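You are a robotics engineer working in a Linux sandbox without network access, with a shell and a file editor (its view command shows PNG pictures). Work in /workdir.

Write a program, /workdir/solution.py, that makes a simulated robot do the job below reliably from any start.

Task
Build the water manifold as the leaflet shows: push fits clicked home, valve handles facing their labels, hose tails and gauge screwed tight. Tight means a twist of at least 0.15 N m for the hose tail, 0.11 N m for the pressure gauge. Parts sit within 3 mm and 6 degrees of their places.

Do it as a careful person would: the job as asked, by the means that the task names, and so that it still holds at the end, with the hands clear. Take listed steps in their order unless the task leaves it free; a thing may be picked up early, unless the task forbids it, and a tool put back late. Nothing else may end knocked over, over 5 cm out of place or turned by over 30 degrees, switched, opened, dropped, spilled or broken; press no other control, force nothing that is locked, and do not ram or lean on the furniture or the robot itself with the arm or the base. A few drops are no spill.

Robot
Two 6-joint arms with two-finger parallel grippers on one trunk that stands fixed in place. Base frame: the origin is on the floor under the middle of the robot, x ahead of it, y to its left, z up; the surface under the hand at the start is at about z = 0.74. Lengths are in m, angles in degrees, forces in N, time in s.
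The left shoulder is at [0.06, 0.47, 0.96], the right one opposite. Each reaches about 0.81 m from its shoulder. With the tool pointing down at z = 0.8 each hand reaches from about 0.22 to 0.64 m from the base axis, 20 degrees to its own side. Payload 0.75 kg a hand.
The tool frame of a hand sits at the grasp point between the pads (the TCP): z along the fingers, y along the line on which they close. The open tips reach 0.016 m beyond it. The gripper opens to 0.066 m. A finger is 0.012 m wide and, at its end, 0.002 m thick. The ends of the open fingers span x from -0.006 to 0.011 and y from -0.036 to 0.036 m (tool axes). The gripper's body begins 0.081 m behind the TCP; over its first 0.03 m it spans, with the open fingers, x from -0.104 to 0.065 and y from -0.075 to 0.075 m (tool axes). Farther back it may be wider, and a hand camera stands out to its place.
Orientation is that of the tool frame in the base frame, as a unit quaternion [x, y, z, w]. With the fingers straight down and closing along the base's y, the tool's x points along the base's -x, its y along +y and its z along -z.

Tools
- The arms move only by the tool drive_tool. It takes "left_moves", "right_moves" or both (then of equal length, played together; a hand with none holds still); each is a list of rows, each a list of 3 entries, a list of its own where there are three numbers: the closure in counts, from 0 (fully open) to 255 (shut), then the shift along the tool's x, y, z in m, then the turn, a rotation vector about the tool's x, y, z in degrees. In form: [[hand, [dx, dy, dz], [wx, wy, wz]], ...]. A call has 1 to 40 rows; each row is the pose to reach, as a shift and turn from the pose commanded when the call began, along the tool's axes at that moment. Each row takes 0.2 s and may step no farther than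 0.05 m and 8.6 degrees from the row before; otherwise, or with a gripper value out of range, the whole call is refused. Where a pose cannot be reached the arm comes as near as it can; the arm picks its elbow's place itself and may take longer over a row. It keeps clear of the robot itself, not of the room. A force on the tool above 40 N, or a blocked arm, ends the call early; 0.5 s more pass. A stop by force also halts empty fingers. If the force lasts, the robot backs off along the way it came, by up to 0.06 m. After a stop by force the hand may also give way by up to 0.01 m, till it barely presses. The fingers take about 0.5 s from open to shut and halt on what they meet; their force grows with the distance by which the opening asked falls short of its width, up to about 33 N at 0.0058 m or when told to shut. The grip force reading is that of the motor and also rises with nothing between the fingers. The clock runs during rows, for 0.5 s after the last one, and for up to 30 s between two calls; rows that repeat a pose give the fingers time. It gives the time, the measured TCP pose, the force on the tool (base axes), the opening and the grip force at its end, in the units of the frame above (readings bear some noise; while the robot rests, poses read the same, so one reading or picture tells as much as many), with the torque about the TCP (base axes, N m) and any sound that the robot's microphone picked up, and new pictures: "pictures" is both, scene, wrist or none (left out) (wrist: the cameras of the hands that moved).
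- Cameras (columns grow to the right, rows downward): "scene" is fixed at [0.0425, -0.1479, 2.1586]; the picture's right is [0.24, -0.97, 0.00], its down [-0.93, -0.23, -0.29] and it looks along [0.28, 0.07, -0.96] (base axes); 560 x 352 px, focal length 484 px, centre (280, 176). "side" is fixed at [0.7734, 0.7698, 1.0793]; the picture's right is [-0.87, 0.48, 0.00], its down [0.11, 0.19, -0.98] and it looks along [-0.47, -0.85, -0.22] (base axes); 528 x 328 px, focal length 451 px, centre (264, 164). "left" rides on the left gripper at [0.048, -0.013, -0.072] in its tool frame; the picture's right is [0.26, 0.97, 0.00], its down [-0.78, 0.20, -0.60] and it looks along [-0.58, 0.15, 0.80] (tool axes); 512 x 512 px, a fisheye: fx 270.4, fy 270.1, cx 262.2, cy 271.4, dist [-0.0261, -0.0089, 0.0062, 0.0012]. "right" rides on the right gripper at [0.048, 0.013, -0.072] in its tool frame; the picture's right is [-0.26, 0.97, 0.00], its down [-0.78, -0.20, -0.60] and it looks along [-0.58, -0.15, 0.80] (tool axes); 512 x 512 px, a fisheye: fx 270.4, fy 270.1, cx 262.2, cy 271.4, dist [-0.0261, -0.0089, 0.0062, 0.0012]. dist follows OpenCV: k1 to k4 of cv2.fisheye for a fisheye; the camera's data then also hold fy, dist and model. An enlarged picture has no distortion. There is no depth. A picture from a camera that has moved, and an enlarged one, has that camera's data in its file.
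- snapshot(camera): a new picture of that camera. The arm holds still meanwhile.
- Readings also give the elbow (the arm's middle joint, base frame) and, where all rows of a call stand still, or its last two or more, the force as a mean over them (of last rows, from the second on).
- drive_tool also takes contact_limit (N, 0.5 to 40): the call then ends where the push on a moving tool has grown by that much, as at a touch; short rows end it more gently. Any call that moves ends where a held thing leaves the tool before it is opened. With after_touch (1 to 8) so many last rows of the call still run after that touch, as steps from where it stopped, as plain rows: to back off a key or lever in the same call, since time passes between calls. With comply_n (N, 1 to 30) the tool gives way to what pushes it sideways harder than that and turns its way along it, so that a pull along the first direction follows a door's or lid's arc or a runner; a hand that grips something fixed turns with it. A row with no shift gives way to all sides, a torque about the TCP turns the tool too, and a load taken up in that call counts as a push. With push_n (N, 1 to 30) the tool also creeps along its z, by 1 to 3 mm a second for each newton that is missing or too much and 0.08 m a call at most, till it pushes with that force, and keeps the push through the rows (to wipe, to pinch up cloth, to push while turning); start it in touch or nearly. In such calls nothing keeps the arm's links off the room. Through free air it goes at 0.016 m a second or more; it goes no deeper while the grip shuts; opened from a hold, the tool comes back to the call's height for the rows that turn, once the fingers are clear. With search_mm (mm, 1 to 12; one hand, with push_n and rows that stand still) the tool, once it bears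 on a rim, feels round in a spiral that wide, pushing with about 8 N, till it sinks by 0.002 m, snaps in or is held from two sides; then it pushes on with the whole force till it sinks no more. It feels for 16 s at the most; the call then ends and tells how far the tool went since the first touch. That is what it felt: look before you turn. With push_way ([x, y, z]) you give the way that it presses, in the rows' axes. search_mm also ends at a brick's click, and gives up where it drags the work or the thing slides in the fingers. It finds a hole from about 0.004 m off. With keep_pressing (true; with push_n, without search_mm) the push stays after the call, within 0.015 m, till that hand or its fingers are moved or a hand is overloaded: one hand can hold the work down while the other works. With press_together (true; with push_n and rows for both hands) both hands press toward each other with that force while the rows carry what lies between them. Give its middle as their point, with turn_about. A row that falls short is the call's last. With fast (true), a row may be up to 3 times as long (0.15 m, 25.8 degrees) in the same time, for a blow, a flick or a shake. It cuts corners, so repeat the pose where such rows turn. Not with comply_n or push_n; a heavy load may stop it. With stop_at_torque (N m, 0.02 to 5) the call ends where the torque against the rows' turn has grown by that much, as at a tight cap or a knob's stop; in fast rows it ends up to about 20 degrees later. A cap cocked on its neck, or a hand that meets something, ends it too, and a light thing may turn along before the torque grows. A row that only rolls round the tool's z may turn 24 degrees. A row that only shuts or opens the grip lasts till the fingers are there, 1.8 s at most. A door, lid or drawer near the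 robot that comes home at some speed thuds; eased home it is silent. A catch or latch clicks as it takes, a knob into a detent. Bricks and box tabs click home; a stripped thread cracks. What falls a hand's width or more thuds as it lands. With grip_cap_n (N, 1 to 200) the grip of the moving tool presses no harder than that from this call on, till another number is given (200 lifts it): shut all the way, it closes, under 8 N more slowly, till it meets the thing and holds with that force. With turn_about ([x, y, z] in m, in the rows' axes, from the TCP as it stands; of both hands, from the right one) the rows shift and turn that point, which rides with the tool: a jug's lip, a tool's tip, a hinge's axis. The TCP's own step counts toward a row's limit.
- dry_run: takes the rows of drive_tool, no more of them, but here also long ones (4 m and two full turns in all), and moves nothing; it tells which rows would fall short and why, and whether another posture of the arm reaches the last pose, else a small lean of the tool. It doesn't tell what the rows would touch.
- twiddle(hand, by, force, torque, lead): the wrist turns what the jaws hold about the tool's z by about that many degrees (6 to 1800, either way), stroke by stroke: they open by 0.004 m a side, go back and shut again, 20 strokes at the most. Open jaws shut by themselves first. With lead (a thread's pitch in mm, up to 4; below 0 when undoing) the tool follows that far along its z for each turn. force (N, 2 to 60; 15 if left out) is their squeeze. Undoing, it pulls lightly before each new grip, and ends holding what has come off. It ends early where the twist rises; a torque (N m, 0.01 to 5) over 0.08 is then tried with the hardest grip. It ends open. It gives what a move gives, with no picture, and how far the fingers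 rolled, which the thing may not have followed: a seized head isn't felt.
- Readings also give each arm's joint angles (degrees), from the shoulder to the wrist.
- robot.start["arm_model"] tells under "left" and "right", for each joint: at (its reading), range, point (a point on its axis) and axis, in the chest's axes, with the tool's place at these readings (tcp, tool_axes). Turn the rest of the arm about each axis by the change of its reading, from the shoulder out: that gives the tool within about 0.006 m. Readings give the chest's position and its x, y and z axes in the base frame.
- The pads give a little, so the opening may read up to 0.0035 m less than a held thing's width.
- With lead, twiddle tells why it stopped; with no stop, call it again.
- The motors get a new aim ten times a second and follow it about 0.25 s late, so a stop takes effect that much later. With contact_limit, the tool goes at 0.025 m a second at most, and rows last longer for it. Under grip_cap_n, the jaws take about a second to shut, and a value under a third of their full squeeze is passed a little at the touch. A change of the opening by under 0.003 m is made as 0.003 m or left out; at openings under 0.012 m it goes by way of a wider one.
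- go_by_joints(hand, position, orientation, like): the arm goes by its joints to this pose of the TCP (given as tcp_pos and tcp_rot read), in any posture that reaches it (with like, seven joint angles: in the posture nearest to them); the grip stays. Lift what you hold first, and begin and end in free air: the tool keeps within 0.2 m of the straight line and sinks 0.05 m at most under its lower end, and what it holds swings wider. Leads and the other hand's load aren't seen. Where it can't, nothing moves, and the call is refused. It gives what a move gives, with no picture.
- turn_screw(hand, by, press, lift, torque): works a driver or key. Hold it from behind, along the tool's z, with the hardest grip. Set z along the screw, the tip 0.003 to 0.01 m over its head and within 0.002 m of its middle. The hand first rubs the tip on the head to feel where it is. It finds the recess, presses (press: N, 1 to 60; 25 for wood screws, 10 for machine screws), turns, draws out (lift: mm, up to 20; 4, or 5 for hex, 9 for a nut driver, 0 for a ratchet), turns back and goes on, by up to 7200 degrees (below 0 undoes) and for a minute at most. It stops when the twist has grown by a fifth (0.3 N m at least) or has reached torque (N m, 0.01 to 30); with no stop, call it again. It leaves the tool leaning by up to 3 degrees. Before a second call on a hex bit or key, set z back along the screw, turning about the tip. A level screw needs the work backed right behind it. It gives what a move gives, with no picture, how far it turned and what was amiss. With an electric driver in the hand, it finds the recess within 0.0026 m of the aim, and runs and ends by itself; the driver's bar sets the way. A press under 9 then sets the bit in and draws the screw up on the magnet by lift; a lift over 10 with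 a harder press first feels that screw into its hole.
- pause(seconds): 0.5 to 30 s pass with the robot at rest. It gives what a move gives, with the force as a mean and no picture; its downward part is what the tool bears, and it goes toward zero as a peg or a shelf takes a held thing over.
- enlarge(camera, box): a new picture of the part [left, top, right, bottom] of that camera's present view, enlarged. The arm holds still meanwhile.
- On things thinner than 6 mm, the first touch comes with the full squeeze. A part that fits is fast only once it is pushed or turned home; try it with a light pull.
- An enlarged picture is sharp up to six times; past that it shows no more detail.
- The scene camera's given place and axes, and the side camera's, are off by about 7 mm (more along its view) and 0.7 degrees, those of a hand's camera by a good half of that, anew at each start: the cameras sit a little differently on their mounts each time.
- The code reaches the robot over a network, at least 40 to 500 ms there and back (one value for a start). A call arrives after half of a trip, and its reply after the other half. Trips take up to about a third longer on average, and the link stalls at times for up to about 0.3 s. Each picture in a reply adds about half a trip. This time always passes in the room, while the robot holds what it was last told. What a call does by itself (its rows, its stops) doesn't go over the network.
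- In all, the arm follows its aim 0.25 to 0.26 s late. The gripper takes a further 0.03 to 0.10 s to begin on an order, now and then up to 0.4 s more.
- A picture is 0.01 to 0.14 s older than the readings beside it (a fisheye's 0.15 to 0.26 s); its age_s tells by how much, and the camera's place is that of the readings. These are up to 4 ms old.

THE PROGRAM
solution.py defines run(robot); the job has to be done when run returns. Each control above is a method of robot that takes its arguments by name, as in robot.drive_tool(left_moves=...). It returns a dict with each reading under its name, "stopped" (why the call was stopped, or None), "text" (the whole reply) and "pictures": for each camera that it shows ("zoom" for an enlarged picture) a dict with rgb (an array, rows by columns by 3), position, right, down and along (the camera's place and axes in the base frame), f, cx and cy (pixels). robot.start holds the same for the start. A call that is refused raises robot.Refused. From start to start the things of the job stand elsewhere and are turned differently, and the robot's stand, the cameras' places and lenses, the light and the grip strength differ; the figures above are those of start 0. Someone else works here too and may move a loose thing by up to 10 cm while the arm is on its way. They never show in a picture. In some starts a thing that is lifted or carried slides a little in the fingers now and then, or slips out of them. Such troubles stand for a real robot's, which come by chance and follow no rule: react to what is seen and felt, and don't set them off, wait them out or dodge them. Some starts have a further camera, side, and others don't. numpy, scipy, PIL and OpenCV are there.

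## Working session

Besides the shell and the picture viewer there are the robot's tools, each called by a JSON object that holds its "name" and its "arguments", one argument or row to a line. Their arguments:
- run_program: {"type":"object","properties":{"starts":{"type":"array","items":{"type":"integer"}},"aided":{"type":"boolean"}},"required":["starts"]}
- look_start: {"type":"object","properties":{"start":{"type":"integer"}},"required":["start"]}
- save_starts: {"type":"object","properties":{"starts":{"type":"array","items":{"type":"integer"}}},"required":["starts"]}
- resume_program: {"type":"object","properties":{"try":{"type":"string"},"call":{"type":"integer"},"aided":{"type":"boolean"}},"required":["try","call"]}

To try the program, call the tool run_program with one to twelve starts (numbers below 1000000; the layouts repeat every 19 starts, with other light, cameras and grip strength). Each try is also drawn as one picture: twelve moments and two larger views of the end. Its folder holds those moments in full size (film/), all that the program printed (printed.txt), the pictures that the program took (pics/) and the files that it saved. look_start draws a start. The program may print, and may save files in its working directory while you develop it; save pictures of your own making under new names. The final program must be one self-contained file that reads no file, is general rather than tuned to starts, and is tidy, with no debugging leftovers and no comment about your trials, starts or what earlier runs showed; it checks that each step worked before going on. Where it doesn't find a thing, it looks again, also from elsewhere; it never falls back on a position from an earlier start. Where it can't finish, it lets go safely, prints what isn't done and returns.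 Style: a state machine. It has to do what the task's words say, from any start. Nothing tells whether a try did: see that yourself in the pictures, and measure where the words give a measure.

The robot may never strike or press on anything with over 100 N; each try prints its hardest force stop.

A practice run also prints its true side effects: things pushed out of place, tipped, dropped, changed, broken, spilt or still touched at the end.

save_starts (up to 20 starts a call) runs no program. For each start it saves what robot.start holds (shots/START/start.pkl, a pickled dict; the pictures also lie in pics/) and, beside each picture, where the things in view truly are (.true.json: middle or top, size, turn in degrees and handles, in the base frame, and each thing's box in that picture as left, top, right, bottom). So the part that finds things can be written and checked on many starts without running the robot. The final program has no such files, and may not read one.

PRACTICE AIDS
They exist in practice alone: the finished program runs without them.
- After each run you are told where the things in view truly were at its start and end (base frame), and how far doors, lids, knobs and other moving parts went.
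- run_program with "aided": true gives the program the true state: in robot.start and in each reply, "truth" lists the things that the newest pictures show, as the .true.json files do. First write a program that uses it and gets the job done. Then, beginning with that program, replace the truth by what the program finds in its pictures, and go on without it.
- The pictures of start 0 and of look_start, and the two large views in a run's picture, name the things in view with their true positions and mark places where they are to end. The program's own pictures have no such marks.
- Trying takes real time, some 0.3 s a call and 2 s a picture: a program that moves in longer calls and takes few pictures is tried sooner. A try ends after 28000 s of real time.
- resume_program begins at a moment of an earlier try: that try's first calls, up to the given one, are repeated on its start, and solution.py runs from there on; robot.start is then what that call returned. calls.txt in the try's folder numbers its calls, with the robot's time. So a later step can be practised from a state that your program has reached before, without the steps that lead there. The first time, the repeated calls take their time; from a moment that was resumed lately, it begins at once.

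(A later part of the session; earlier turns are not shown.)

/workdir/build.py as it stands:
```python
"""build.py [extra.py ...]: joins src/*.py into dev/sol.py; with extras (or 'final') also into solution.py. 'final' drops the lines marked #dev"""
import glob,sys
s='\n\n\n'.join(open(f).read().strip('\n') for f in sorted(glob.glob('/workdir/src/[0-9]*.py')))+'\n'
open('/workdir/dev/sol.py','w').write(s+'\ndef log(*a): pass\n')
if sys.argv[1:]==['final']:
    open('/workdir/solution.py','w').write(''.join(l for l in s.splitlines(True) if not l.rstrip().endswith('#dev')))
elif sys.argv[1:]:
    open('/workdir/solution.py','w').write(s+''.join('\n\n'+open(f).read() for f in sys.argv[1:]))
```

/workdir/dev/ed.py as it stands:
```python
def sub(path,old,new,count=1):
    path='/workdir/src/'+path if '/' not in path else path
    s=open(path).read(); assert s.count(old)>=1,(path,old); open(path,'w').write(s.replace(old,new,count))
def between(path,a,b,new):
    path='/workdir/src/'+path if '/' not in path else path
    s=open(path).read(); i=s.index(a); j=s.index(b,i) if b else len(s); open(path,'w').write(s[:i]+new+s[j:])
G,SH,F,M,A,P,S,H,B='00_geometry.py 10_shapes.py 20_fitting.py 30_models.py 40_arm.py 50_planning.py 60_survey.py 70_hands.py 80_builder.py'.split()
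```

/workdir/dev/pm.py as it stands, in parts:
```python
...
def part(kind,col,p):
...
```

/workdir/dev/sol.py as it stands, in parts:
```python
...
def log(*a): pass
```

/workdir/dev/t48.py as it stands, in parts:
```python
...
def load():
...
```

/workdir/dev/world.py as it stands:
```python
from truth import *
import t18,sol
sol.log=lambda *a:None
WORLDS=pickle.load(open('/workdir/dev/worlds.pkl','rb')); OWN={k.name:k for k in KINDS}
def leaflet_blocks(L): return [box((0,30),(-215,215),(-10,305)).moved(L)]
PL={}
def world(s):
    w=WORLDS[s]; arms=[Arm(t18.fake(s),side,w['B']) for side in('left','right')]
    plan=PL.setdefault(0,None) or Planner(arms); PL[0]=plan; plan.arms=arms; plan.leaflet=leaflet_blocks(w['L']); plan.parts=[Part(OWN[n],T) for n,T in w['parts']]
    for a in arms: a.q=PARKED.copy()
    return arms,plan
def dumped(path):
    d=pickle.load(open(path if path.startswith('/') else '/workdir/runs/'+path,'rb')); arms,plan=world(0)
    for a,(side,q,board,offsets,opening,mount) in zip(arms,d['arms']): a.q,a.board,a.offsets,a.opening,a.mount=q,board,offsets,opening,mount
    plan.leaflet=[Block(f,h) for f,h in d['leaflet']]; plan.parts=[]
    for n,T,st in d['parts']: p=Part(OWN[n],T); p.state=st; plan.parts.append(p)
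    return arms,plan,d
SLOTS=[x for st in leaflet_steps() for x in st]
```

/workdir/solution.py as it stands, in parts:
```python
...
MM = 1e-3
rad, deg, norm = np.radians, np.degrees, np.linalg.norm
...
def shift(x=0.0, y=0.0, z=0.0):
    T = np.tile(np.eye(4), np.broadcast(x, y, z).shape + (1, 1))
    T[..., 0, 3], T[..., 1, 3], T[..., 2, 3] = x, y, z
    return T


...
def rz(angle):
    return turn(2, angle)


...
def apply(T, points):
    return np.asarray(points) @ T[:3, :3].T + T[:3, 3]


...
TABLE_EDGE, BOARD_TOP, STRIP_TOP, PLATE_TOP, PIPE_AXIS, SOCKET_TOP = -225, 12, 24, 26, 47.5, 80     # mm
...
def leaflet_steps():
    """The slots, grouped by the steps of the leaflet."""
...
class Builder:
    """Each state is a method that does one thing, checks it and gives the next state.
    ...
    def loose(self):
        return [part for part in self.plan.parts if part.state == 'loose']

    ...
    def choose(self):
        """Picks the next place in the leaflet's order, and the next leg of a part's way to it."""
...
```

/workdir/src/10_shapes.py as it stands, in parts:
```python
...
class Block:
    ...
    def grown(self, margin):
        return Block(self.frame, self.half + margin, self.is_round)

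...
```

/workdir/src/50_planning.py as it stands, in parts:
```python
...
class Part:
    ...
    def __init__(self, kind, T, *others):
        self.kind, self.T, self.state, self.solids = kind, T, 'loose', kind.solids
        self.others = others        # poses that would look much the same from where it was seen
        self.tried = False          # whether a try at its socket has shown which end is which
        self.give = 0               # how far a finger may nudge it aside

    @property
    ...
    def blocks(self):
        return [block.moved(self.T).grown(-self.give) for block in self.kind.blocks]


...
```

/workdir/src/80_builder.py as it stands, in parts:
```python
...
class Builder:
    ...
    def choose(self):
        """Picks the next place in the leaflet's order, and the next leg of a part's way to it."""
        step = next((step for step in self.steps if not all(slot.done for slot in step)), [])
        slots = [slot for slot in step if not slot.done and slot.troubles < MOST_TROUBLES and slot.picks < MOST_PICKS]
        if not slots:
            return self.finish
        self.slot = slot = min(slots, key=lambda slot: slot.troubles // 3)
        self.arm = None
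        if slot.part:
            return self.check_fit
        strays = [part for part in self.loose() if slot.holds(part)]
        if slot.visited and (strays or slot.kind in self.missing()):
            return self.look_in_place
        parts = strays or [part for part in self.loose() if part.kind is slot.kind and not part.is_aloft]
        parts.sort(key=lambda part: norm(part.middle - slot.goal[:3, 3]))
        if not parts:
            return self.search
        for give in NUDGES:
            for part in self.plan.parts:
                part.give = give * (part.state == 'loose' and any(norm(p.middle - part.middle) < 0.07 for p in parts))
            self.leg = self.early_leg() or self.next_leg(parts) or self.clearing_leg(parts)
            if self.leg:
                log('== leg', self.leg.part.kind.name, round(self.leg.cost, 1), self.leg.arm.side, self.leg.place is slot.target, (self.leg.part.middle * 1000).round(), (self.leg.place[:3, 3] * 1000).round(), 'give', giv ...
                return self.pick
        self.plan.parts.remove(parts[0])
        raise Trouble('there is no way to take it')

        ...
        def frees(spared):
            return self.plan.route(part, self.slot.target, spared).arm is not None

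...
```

```bash
cd /workdir && cat > /tmp/e2.py <<'E'
from ed import *
sub(P,"""        self.give = 0               # how far a finger may nudge it aside
""","""        self.give = 0               # how far a finger may nudge it aside while it is loose
""")
sub(P,"""grown(-self.give) for""","""grown(-self.give * (self.state == 'loose')) for""")
sub(B,"""            for part in self.plan.parts:
                part.give = give * (part.state == 'loose' and any(norm(p.middle - part.middle) < 0.07 for p in parts))
""","""            for other in self.loose():
                other.give = give * any(norm(part.middle - other.middle) < 0.07 for part in parts)
""")
E
PYTHONPATH=dev python /tmp/e2.py && python build.py dev/log.py && python -m py_compile solution.py && diff <(cat src_v40/*.py) <(cat src/*.py)
```

```text
249a250,252
>     def grown(self, margin):
>         return Block(self.frame, self.half + margin, self.is_round)
> 
987a991
>         self.give = 0               # how far a finger may nudge it aside while it is loose
1003c1007
<         return [block.moved(self.T) for block in self.kind.blocks]
---
>         return [block.moved(self.T).grown(-self.give * (self.state == 'loose')) for block in self.kind.blocks]
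1138c1142
<         return [Block(b.frame, b.half + 1.5 * MM, b.is_round) for b in blocks]
---
>         return [block.grown(1.5 * MM) for block in blocks]
2115a2120
> NUDGES = np.array([0, 3, 6, 10]) * MM       # how far a finger may push aside what a wanted part lies against
2316,2321c2321,2329
<         self.leg = self.early_leg() or self.next_leg(parts) or self.clearing_leg(parts)
<         if not self.leg:
<             self.plan.parts.remove(parts[0])
<             raise Trouble('there is no way to take it')
<         log('== leg', self.leg.part.kind.name, round(self.leg.cost, 1), self.leg.arm.side, self.leg.place is slot.target, (self.leg.part.middle * 1000).round(), (self.leg.place[:3, 3] * 1000).round())  #dev
<         return self.pick
---
>         for give in NUDGES:
>             for other in self.loose():
>                 other.give = give * any(norm(part.middle - other.middle) < 0.07 for part in parts)
>             self.leg = self.early_leg() or self.next_leg(parts) or self.clearing_leg(parts)
>             if self.leg:
>                 log('== leg', self.leg.part.kind.name, round(self.leg.cost, 1), self.leg.arm.side, self.leg.place is slot.target, (self.leg.part.middle * 1000).round(), (self.leg.place[:3, 3] * 1000).round(), 'give', give)  #dev
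>                 return self.pick
>         self.plan.parts.remove(parts[0])
>         raise Trouble('there is no way to take it')
2355,2356d2362
<             near = sorted((p for p in self.loose() if p is not part and norm(p.middle - part.middle) < 0.2),
<                           key=lambda p: norm(p.middle - part.middle))
2358,2363c2364,2367
<             for spared in [[p] for p in near] + [near] * (len(near) > 1):
<                 if self.plan.route(part, self.slot.target, spared).arm:
<                     for other in spared:
<                         leg = self.plan.route(other, self.last_slot(other.kind).target, later=zone)
<                         if leg.arm:
<                             return leg
---
>             for other in self.blockers(part):
>                 leg = self.plan.route(other, self.last_slot(other.kind).target, later=zone)
>                 if leg.arm:
>                     return leg
2364a2369,2383
> 
>     def blockers(self, part):
>         """The loose parts that shut a part in: each that does so alone, or else a few that do so together."""
>         def frees(spared):
>             return self.plan.route(part, self.slot.target, spared).arm is not None
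> 
>         near = sorted((p for p in self.loose() if p is not part and norm(p.middle - part.middle) < 0.2),
>                       key=lambda p: norm(p.middle - part.middle))
>         if not frees(near):
>             return []
>         alone = [other for other in near if frees([other])]
>         for other in [] if alone else near[::-1]:
>             if frees([p for p in near if p is not other]):
>                 near.remove(other)
>         return alone or near
```

{"name": "run_program", "arguments": {
  "starts": [7019]
}}

```text
start 7019: the program ran to its end; ended at 1809 s after 1054 calls; force stops 0; side effects: none; picture: runs/041_start7019/film.png
truly, at the start (base frame, m): strainer washer middle [0.572, -0.154, 0.761], turned -112.0 degrees; strainer washer middle [0.29, -0.2, 0.761], turned 153.0 degrees; strainer washer middle [0.271, -0.12, 0.75], turned -146.0 degrees; short riser pipe middle [0.605, 0.258, 0.764], turned -32.0 degrees; red valve middle [0.328, 0.19, 0.768], turned 10.0 degrees; hose tail middle [0.288, 0.06, 0.767], turned -101.0 degrees; medium riser pipe middle [0.577, 0.093, 0.765], turned -47.0 degrees; blue valve middle [0.318, 0.319, 0.768], turned -22.0 degrees; hose tail middle [0.29, -0.038, 0.767], turned 169.0 degrees; long riser pipe middle [0.632, 0.176, 0.76], turned -149.0 degrees; yellow valve middle [0.473, 0.422, 0.761], turned 102.0 degrees; hose tail middle [0.358, -0.288, 0.767], turned 44.0 degrees; gauge adaptor middle [0.358, -0.193, 0.769], turned 105.0 degrees; pressure gauge middle [0.573, -0.305, 0.77], turned 109.0 degrees; manifold pipe middle [0.465, 0.01, 0.786], turned -90.0 degrees; manifold work board middle [0.445, 0.01, 0.752], turned -90.0 degrees
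truly, at the end (base frame, m): strainer washer middle [0.478, 0.053, 0.918], turned -148.0 degrees; strainer washer middle [0.477, 0.137, 0.901], turned -19.0 degrees; strainer washer middle [0.477, -0.033, 0.936], turned 30.0 degrees; short riser pipe middle [0.477, 0.138, 0.829], turned 108.0 degrees; red valve middle [0.469, 0.138, 0.87], turned -90.0 degrees; hose tail middle [0.477, 0.053, 0.934], turned 155.0 degrees; medium riser pipe middle [0.477, 0.053, 0.838], turned -148.0 degrees; blue valve middle [0.469, 0.053, 0.887], turned -90.0 degrees; hose tail middle [0.477, -0.033, 0.952], turned 63.0 degrees; long riser pipe middle [0.477, -0.032, 0.847], turned -46.0 degrees; yellow valve middle [0.469, -0.032, 0.905], turned -90.0 degrees; hose tail middle [0.477, 0.138, 0.917], turned 27.0 degrees; gauge adaptor middle [0.477, -0.117, 0.824], turned -126.0 degrees; pressure gauge middle [0.477, -0.117, 0.857], turned 96.0 degrees
strainer washer on the red valve: it does not sit in its place
hose tail on the yellow valve: tight, with a twist of about 0.18 N m
hose tail on the blue valve: tight, with a twist of about 0.22 N m
hose tail on the red valve: the hose tail is not where it was seen
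hose tail on the red valve: tight, with a twist of about 0.18 N m
pressure gauge: tight, with a twist of about 0.26 N m
The manifold is built.
```

```bash
cd /workdir && grep -n "== leg\|TROUBLE\|STOP" runs/041_start7019/log.txt | head -50
```

```text
32:  48.2 == leg red riser 3.9 left True [140. 248.  25.] [ 12. 128.  62.] give 0.0
59:  94.2 == leg blue riser 5.9 left True [112.  82.  25.] [12. 42. 62.] give 0.0
86: 138.2 == leg yellow riser 3.7 left True [168. 165.  20.] [ 12. -42.  62.] give 0.0
113: 177.5 == leg gauge adaptor 2.8 right True [-106. -203.   29.] [  12. -128.   62.] give 0.0
140: 215.7 == leg red valve 6.9 left True [-143.  179.   32.] [ 12. 128.  99.] give 0.0
180: 288.1 == leg blue valve 8.4 left True [-153.  311.   31.] [ 12.  42. 116.] give 0.0
220: 358.3 == leg yellow valve 9.7 left True [  7. 420.  20.] [ 12. -42. 134.] give 0.0
272: 468.7 == leg strainer washer 4.8 left True [-175. -210.   21.] [ 12. 128. 158.] give 0.0
296: 511.7 TROUBLE it does not sit in its place
302: 517.5 == leg strainer washer 4.5 left True [ 12. 129. 165.] [ 12. 128. 158.] give 0.0
327: 558.6 == leg strainer washer 4.2 right True [ 107. -164.   21.] [ 12.  42. 175.] give 0.0
351: 599.0 == leg strainer washer 5.5 right True [-195. -130.    9.] [ 12. -42. 193.] give 0.0
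375: 633.3 == leg hose tail 2.4 left True [-175.  -48.   28.] [ 12. -42. 188.] give 0.0
557:1059.6 == leg hose tail 3.7 left True [-177.   49.   27.] [ 12.  42. 170.] give 0.0
687:1344.5 == leg hose tail 5.9 right True [-106. -299.   27.] [ 12. 128. 153.] give 0.0
693:1356.0 TROUBLE the hose tail is not where it was seen
700:1362.0 == leg hose tail 8.0 right True [-106. -299.   27.] [ 12. 128. 153.] give 0.0
777:1586.3 == leg pressure gauge 1.4 right True [ 108. -315.   30.] [  12. -128.   98.] give 0.0
```

```bash
cd /workdir && cp runs/041_start7019/ck0.pkl dev/ck_7019_0.pkl && echo "/workdir/dev/ck_7019_0.pkl 4" > dev/RESUME
```

```text
(no output)
```

{"name": "resume_program", "arguments": {
  "try": "040_start7019",
  "call": 39
}}

```text
start 7019: the program ran to its end; ended at 443 s after 231 calls; force stops 0; side effects: none; picture: runs/042_start7019/film.png
truly, at the start (base frame, m): strainer washer middle [0.572, -0.154, 0.761], turned -112.0 degrees; strainer washer middle [0.29, -0.2, 0.761], turned 153.0 degrees; strainer washer middle [0.271, -0.12, 0.75], turned -146.0 degrees; short riser pipe middle [0.605, 0.258, 0.764], turned -32.0 degrees; red valve middle [0.328, 0.19, 0.768], turned 10.0 degrees; hose tail middle [0.288, 0.06, 0.767], turned -101.0 degrees; medium riser pipe middle [0.577, 0.093, 0.765], turned -47.0 degrees; blue valve middle [0.318, 0.319, 0.768], turned -22.0 degrees; hose tail middle [0.29, -0.038, 0.767], turned 169.0 degrees; long riser pipe middle [0.632, 0.176, 0.76], turned -149.0 degrees; yellow valve middle [0.473, 0.422, 0.761], turned 102.0 degrees; hose tail middle [0.358, -0.288, 0.767], turned 44.0 degrees; gauge adaptor middle [0.358, -0.193, 0.769], turned 105.0 degrees; pressure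 gauge middle [0.573, -0.305, 0.77], turned 109.0 degrees; manifold pipe middle [0.465, 0.01, 0.786], turned -90.0 degrees; manifold work board middle [0.445, 0.01, 0.752], turned -90.0 degrees
truly, at the end (base frame, m): strainer washer middle [0.572, -0.154, 0.761], turned -112.0 degrees; strainer washer middle [0.29, -0.2, 0.761], turned 153.0 degrees; strainer washer middle [0.271, -0.12, 0.75], turned -146.0 degrees; short riser pipe middle [0.477, 0.137, 0.829], turned 100.0 degrees; red valve middle [0.329, 0.19, 0.768], turned 10.0 degrees; hose tail middle [0.288, 0.06, 0.767], turned -101.0 degrees; medium riser pipe middle [0.477, 0.052, 0.838], turned -45.0 degrees; blue valve middle [0.318, 0.319, 0.768], turned -22.0 degrees; hose tail middle [0.29, -0.038, 0.767], turned 169.0 degrees; long riser pipe middle [0.477, -0.033, 0.847], turned -34.0 degrees; yellow valve middle [0.473, 0.422, 0.761], turned 102.0 degrees; hose tail middle [0.358, -0.288, 0.767], turned 44.0 degrees; gauge adaptor middle [0.477, -0.118, 0.824], turned -105.0 degrees; pressure gauge middle [0.573, -0.305, 0.77], turned 109.0 degrees
red riser: the red riser is not where it was seen
blue riser: the left arm was stopped in row 5 (left hand): the held thing left the tool; the commanded pose is now the measured one
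blue riser: the left arm was stopped in row 5 (left hand): the held thing left the tool; the commanded pose is now the measured one
Not done: red valve, blue valve, yellow valve, strainer washer on the red valve, strainer washer on the blue valve, strainer washer on the yellow valve, hose tail on the yellow valve, hose tail on the blue valve, hose tail on the red valve, pressure gauge
```

```bash
cd /workdir && cut -c1-190 runs/042_start7019/log.txt | grep -v "look \|push " | head -120
```

```text
  72.9 ## choose red riser
  72.9 CHECKPOINT 0 call 24
  72.9 == leg red riser 3.9 left True [140. 248.  25.] [ 12. 128.  62.] give 0.0
  72.9 ## pick red riser
  79.8 locate red riser [(-0.56, 0.07), (-0.62, 0.04), (-0.63, 0.04)] -0.59 [-4.9  8.   0.3] [  -2.5   -4.  -175.5]
  79.8   again [(0.18, 0.08), (0.1, 0.16), (-0.53, 0.07)] 0.14 [-14.   47.6  -0.3] [-0.2 -0.  90.7]
  79.8   leaning 0.21 -0.48 [131. 262.  25.] 115.0
  79.8 TROUBLE the red riser is not where it was seen
  79.8 ## recover red riser
  83.7 ## survey red riser
  87.9 board [0.47 0.01] [ 0. -0.  0.] [ 0.  0. -0.]
  87.9   found yellow riser 816 0.68 0.69 [179. 154.  13.]
  87.9   found red riser 355 0.62 0.53 [160. 165.  15.]
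  87.9 survey 14 missing []
  87.9 ## choose red riser
  87.9 == leg red riser 38.6 left False [160. 165.  15.] [ 73. 350.  24.] give 0.003
  87.9 ## pick red riser
 115.9 locate red riser [(1.45, 0.84), (1.27, 0.68), (1.27, 0.66), (1.22, 0.62), (1.21, 0.65)] 0.61 [-2.1 -0.4  4.4] [-6.3  1.9 -2.4]
 120.9 locate red riser [(1.17, 0.88), (0.95, 0.71)] 0.29 [-1.6  0.4  0. ] [-0.   0.  -0.7]
 126.4    reach miss [ 0.1 -0.9 -1.1] lean 33.0 [25. 53. 68. 16. 30. -3.]
 128.3 pick red riser left width 0.055 0.0524 32.1
 130.0 held red riser 0.86 221 [-0.3  0.1  0.4] [-0.4 -0.3  0. ]
 130.0 ## set_down red riser
 130.0     path 2 top 0.11 0.0
 136.3 held red riser 0.9 246 [-0.2  0.1  0.4] [0.1 0.1 0.2]
 138.2 set down [-0.2  0.3 -1.2] [0.4 0.3 5.3]
 141.9 locate red riser [(1.51, 0.92), (1.28, 0.74)] 0.59 [ 0.2 -8.   0.9] [-30.1   0.1  -0. ]
 141.9 locate red riser [(1.51, 0.9), (1.25, 0.72)] 0.61 [-0.1  0.1 -0.1] [ 0.   0.2 -0.1]
 141.9 ## choose red riser
 141.9 == leg red riser 2.7 left True [100. 342.  25.] [ 12. 128.  62.] give 0.0
 141.9 ## pick red riser
 146.5 locate red riser [(1.45, 0.87), (1.16, 0.59)] 0.58 [-0.3 -0.3  0.2] [0.  0.6 0. ]
 151.5    reach miss [-0.2 -0.6  1.1] lean 6.0 [13. 56. 55. -1. 76. 13.]
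 153.3 pick red riser left width 0.025 0.0232 31.8
 155.0 held red riser 0.98 218 [ 1.4  0.  -1.6] [ 0.  -4.9 -0.5]
 155.0 ## fit red riser
 155.0     path 2 top 0.19 0.0
 162.6 held red riser 0.94 149 [ 0.  -0.1  0.1] [-0.   0.7  0.3]
 162.6     shift 0.71 988 [-0.9 -0.7 -0.8]
 165.5     offered [-0.5  0.4 20.6] [0.2 0.  0.1] F [-2.   4.3  1.7] T [-0.04  0.12 -0.08]
 167.1     lowered [ 0.5 -1.6 16.5] [-0.1 -0.4 -0.1] F [-4.8  6.8  8.1] T [-0.02  0.18 -0.04]
 171.6   TEXT heard: snap
 172.6     eased [-0.7 -0.2 -0.2] [-0.1  0.1 -0.1] F [-1.5  1.2  1.2] T [-0.05  0.13 -0.07]
 176.0 ## check_fit red riser
 176.0     shift 0.7 1093 [-1.3 -0.5 -1.2]
 176.0   standing red riser [0.91] True 0 [0.3 0.1 0. ] [-0.1  0.6 25.6] 4.85
 176.0 ## choose red riser
 176.0 CHECKPOINT 1 call 86
 176.0 == leg blue riser 5.9 left True [112.  82.  25.] [12. 42. 62.] give 0.0
 176.0 ## pick blue riser
 184.2 locate blue riser [(1.42, 0.89), (0.83, 0.61)] 0.53 [ 0.6 -0.1  1.5] [-0.3  0.4  0.3]
 190.1    reach miss [0.9 1.6 1.9] lean 16.0 [36. 66. 36. -4. 64. 80.]
 191.5 pick blue riser left width 0.025 0.024 32.3
 193.2 STOP stopped in row 5 (left hand): the held thing left the tool; the commanded pose is now the measured one
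 193.2 TROUBLE the left arm was stopped in row 5 (left hand): the held thing left the tool; the commanded pose is now the measured one
 193.2 ## recover blue riser
 194.7 ## survey blue riser
 197.6 board [0.47 0.01] [-0.2  0.1  0. ] [0. 0. 0.]
 197.6   found blue riser 1117 0.84 0.71 [133.  73.  25.]
 197.6 survey 14 missing []
 197.6 ## choose blue riser
 197.6 == leg blue riser 20.6 left True [133.  73.  25.] [12. 42. 62.] give 0.0
 197.6 ## pick blue riser
 216.4 locate blue riser [(1.59, 0.98), (0.88, 0.64)] 0.61 [1.1 0.5 0.6] [-0.2  0.2 -0.2]
 221.9 locate blue riser [(1.38, 0.82), (0.92, 0.57)] 0.57 [ 0.7  0.1 -0.3] [ 0.3 -0.3  0.4]
 227.8    reach miss [-1.9 -1.6 -1.3] lean 33.0 [  27.   65.   42.   28.   54. -125.]
 229.1 pick blue riser left width 0.025 0.0232 32.0
 231.5 STOP stopped in row 5 (left hand): the held thing left the tool; the commanded pose is now the measured one
 231.5 TROUBLE the left arm was stopped in row 5 (left hand): the held thing left the tool; the commanded pose is now the measured one
 231.5 ## recover blue riser
 233.3 ## survey blue riser
 237.2 board [0.47 0.01] [ 0.1 -0.   0. ] [ 0.  0. -0.]
 237.2   found blue riser 1080 0.82 0.73 [159.  72.  20.]
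 237.2 survey 14 missing []
 237.2 ## choose blue riser
 237.2 == leg blue riser 22.4 left False [159.  72.  20.] [ 75. 325.  24.] give 0.0
 237.2 ## pick blue riser
 260.8 locate blue riser [(1.45, 0.82), (1.03, 0.57)] 0.62 [-0.6  0.1  1.4] [-0.9  1.4 -0.1]
 264.8    reach miss [ 0.3 -0.2 -0.6] lean 35.0 [ 38.  65.  44. -24.  41.  97.]
 266.1 pick blue riser left width 0.025 0.0236 32.6
 267.8 held blue riser 0.8 248 [0.5 0.  0.5] [-0.2 -0.3 -0.2]
 267.8 ## set_down blue riser
 267.8     path 2 top 0.11 0.1
 274.9 held blue riser 0.53 245 [-1.4  0.2  1.7] [ 0.2 -1.1  0.6]
 274.9 held blue riser 0.53 245 [-1.4  0.2  1.7] [ 0.2 -1.2  0.6]
 277.8 set down [-0.5  0.2 -0.5] [-4.3  3.   3.4]
 282.1 locate blue riser [(0.95, 0.68), (0.65, 0.44)] 0.27 [-5.8  6.1 -1.4] [-20.4 -22.3  -0.3]
 282.1 locate blue riser [(0.96, 0.68), (0.61, 0.47)] 0.28 [ 0.3  0.4 -0.4] [ 0.2 -0.2 -0. ]
 282.1 ## choose blue riser
 282.1 == leg blue riser 3.1 left True [ 95. 356.  23.] [12. 42. 62.] give 0.0
 282.1 ## pick blue riser
 288.0 locate blue riser [(1.63, 0.95), (0.88, 0.61)] 0.68 [-1.9 -1.3  2.2] [-1.7  1.7  0.2]
 291.9    reach miss [ 0.1 -0.1 -1.6] lean 16.0 [ 7. 53. 61. 11. 77. 48.]
 293.2 pick blue riser left width 0.025 0.0232 31.8
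 295.0 held blue riser 0.97 218 [-0.3 -0.  -0.2] [ 0.  -0.5 -0.1]
 295.0 ## fit blue riser
 295.0     path 2 top 0.21 0.1
 303.8 held blue riser 0.83 151 [0.1 0.1 2.5] [-0.  -0.7 -0.2]
 303.8     shift 0.71 1116 [-0.6  0.2 -0.3]
 308.7     offered [ 0.4 -0.1 20.8] [-0.2  0.3 -0. ] F [ 0.5 -2.3 -2.7] T [-0.01  0.03 -0.11]
 310.3     lowered [ 1.8 -2.5 17.8] [-0.1 -0.6  0.1] F [-4.7  6.7  5.5] T [ 0.03  0.16 -0.05]
 314.8   TEXT heard: snap
 315.7     eased [-0.4 -0.2 -0.2] [0.  0.1 0.3] F [-0.9  2.7 -0. ] T [-0.01 -0.04 -0.03]
 318.9 ## check_fit blue riser
 318.9     shift 0.71 1157 [-1.3  0.3 -0.3]
 318.9   standing blue riser [1.0] True 0 [-0.2 -0.1 -0. ] [-0.1  0.7 -0.5] 4.88
 318.9 ## choose blue riser
 318.9 CHECKPOINT 2 call 175
 318.9 == leg yellow riser 14.0 left False [179. 154.  13.] [ 68. 318.  24.] give 0.0
 318.9 ## pick yellow riser
 336.1 locate yellow riser [(1.61, 0.9), (1.29, 0.75), (1.27, 0.75)] 0.71 [ 1.4  0.4 -0.4] [-1.6  0.7 -0.9]
 342.2    reach miss [-0.8  0.7 -1.1] lean 30.0 [ 29.  59.  56.   4.  36. -90.]
 343.6 pick yellow riser left width 0.025 0.0236 32.3
 345.3 held yellow riser 0.94 110 [0.5 0.  0.3] [-0.1  0.7 -1.1]
 345.3 ## set_down yellow riser
 345.3     path 2 top 0.09 0.1
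 354.2 held yellow riser 0.92 109 [-0. -0. -0.] [0.  0.6 0. ]
 358.1 set down [-1.5  0.4 -0.7] [ 6.4 -1.5 -0.6]
 362.2 locate yellow riser [(1.45, 0.83), (0.98, 0.64)] 0.62 [ 2.5 -1.8  0.9] [21.7 20.8  0.1]
 362.2 ## choose yellow riser
```

```bash
cd /workdir && cat > /tmp/e3.py <<'E'
from ed import *
sub(B,"""        if not frees(near):
            return []
        alone = [other for other in near if frees([other])]
        for other in [] if alone else near[::-1]:
            if frees([p for p in near if p is not other]):
                near.remove(other)
        return alone or near
""","""        alone = [other for other in near if frees([other])]
        if alone or not frees(near):
            return alone
        for other in near[::-1]:
            if frees([p for p in near if p is not other]):
                near.remove(other)
        return near
""")
E
PYTHONPATH=dev python /tmp/e3.py && python build.py && cat > dev/t82.py <<'E'
# blockers / nudges on made-up jams, through Builder.choose
from world import *
import time
WORLDS[7019]=pickle.load(open('/workdir/dev/w7019.pkl','rb'))
_fake=t18.fake; t18.fake=lambda s:_fake(s%19)
def builder(s):
    arms,plan=world(s); b=Builder.__new__(Builder); b.arms,b.plan=arms,plan; b.steps=leaflet_steps(); b.slots=[x for st in b.steps for x in st]; b.vetted=set(b.loose()); return b
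def tell(b,what):
    t=time.time()
    try: b.choose(); L=b.leg; print(what,'->',L.part.kind.name,round(L.cost,1),'fit' if L.place is b.slot.target else 'set down',max(p.give for p in b.loose()),round(time.time()-t,1))
    except Trouble as e: print(what,'TROUBLE',e,round(time.time()-t,1))
tell(builder(7019),'7019')
# the red riser hemmed in by the two others, side by side on the board
for gap in (0.0255,0.028):
    b=builder(7019); P={p.kind.name:p for p in b.plan.parts}
    for name,k in (('red riser',0),('blue riser',1),('yellow riser',-1)):
        p=P[name]; T=rz(90)@p.kind.lying[0]; T=shift(*(-apply(T,p.kind.middle)[:2]))@T
        p.T=shift(0.085,0.33,BOARD_TOP*MM)@rz(0)@shift(*(k*gap*np.cross([0,0,1],T[:3,2])))@T
    tell(b,f'three abreast {gap}')
E
cd dev && OMP_NUM_THREADS=1 timeout 500 python t82.py; cd .. && python build.py final && python -m py_compile solution.py && awk 'length>120' solution.py | wc -l && grep -c "#dev\|log(" solution.py; python -m pyflakes solution.py 2>&1 | head; diff final_v2.py solution.py
```

```text
7019 -> red riser 39.1 set down 0.003 12.6
three abreast 0.0255 -> red riser 22.7 set down 0.0 7.1
three abreast 0.028 -> red riser 21.4 set down 0.0 6.0
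0
2
python3.13: No module named pyflakes
249a250,252
>     def grown(self, margin):
>         return Block(self.frame, self.half + margin, self.is_round)
> 
986a990
>         self.give = 0               # how far a finger may nudge it aside while it is loose
1002c1006
<         return [block.moved(self.T) for block in self.kind.blocks]
---
>         return [block.moved(self.T).grown(-self.give * (self.state == 'loose')) for block in self.kind.blocks]
1137c1141
<         return [Block(b.frame, b.half + 1.5 * MM, b.is_round) for b in blocks]
---
>         return [block.grown(1.5 * MM) for block in blocks]
2094a2099
> NUDGES = np.array([0, 3, 6, 10]) * MM       # how far a finger may push aside what a wanted part lies against
2290,2294c2295,2302
<         self.leg = self.early_leg() or self.next_leg(parts) or self.clearing_leg(parts)
<         if not self.leg:
<             self.plan.parts.remove(parts[0])
<             raise Trouble('there is no way to take it')
<         return self.pick
---
>         for give in NUDGES:
>             for other in self.loose():
>                 other.give = give * any(norm(part.middle - other.middle) < 0.07 for part in parts)
>             self.leg = self.early_leg() or self.next_leg(parts) or self.clearing_leg(parts)
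>             if self.leg:
>                 return self.pick
>         self.plan.parts.remove(parts[0])
>         raise Trouble('there is no way to take it')
2328,2329d2335
<             near = sorted((p for p in self.loose() if p is not part and norm(p.middle - part.middle) < 0.2),
<                           key=lambda p: norm(p.middle - part.middle))
2331,2336c2337,2340
<             for spared in [[p] for p in near] + [near] * (len(near) > 1):
<                 if self.plan.route(part, self.slot.target, spared).arm:
<                     for other in spared:
<                         leg = self.plan.route(other, self.last_slot(other.kind).target, later=zone)
<                         if leg.arm:
<                             return leg
---
>             for other in self.blockers(part):
>                 leg = self.plan.route(other, self.last_slot(other.kind).target, later=zone)
>                 if leg.arm:
>                     return leg
2337a2342,2356
> 
>     def blockers(self, part):
>         """The loose parts that shut a part in: each that does so alone, or else a few that do so together."""
>         def frees(spared):
>             return self.plan.route(part, self.slot.target, spared).arm is not None
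> 
>         near = sorted((p for p in self.loose() if p is not part and norm(p.middle - part.middle) < 0.2),
>                       key=lambda p: norm(p.middle - part.middle))
>         alone = [other for other in near if frees([other])]
>         if alone or not frees(near):
>             return alone
>         for other in near[::-1]:
>             if frees([p for p in near if p is not other]):
>                 near.remove(other)
>         return near
```

```bash
cd /workdir && grep -n "#dev\|log(" solution.py; cp solution.py final_v3.py; cp -r src src_v43; python -c "print([(s,s%19) for s in (8018+k for k in range(19))])"
```

```text
279:    log = np.log(np.asarray(rgb, np.float32) + 12)
1486:        cost = 0.5 * np.einsum('...k,...k', d, d) + np.float32(np.log(widths.prod()) + rarity * seldom)
[(8018, 0), (8019, 1), (8020, 2), (8021, 3), (8022, 4), (8023, 5), (8024, 6), (8025, 7), (8026, 8), (8027, 9), (8028, 10), (8029, 11), (8030, 12), (8031, 13), (8032, 14), (8033, 15), (8034, 16), (8035, 17), (8036, 18)]
```

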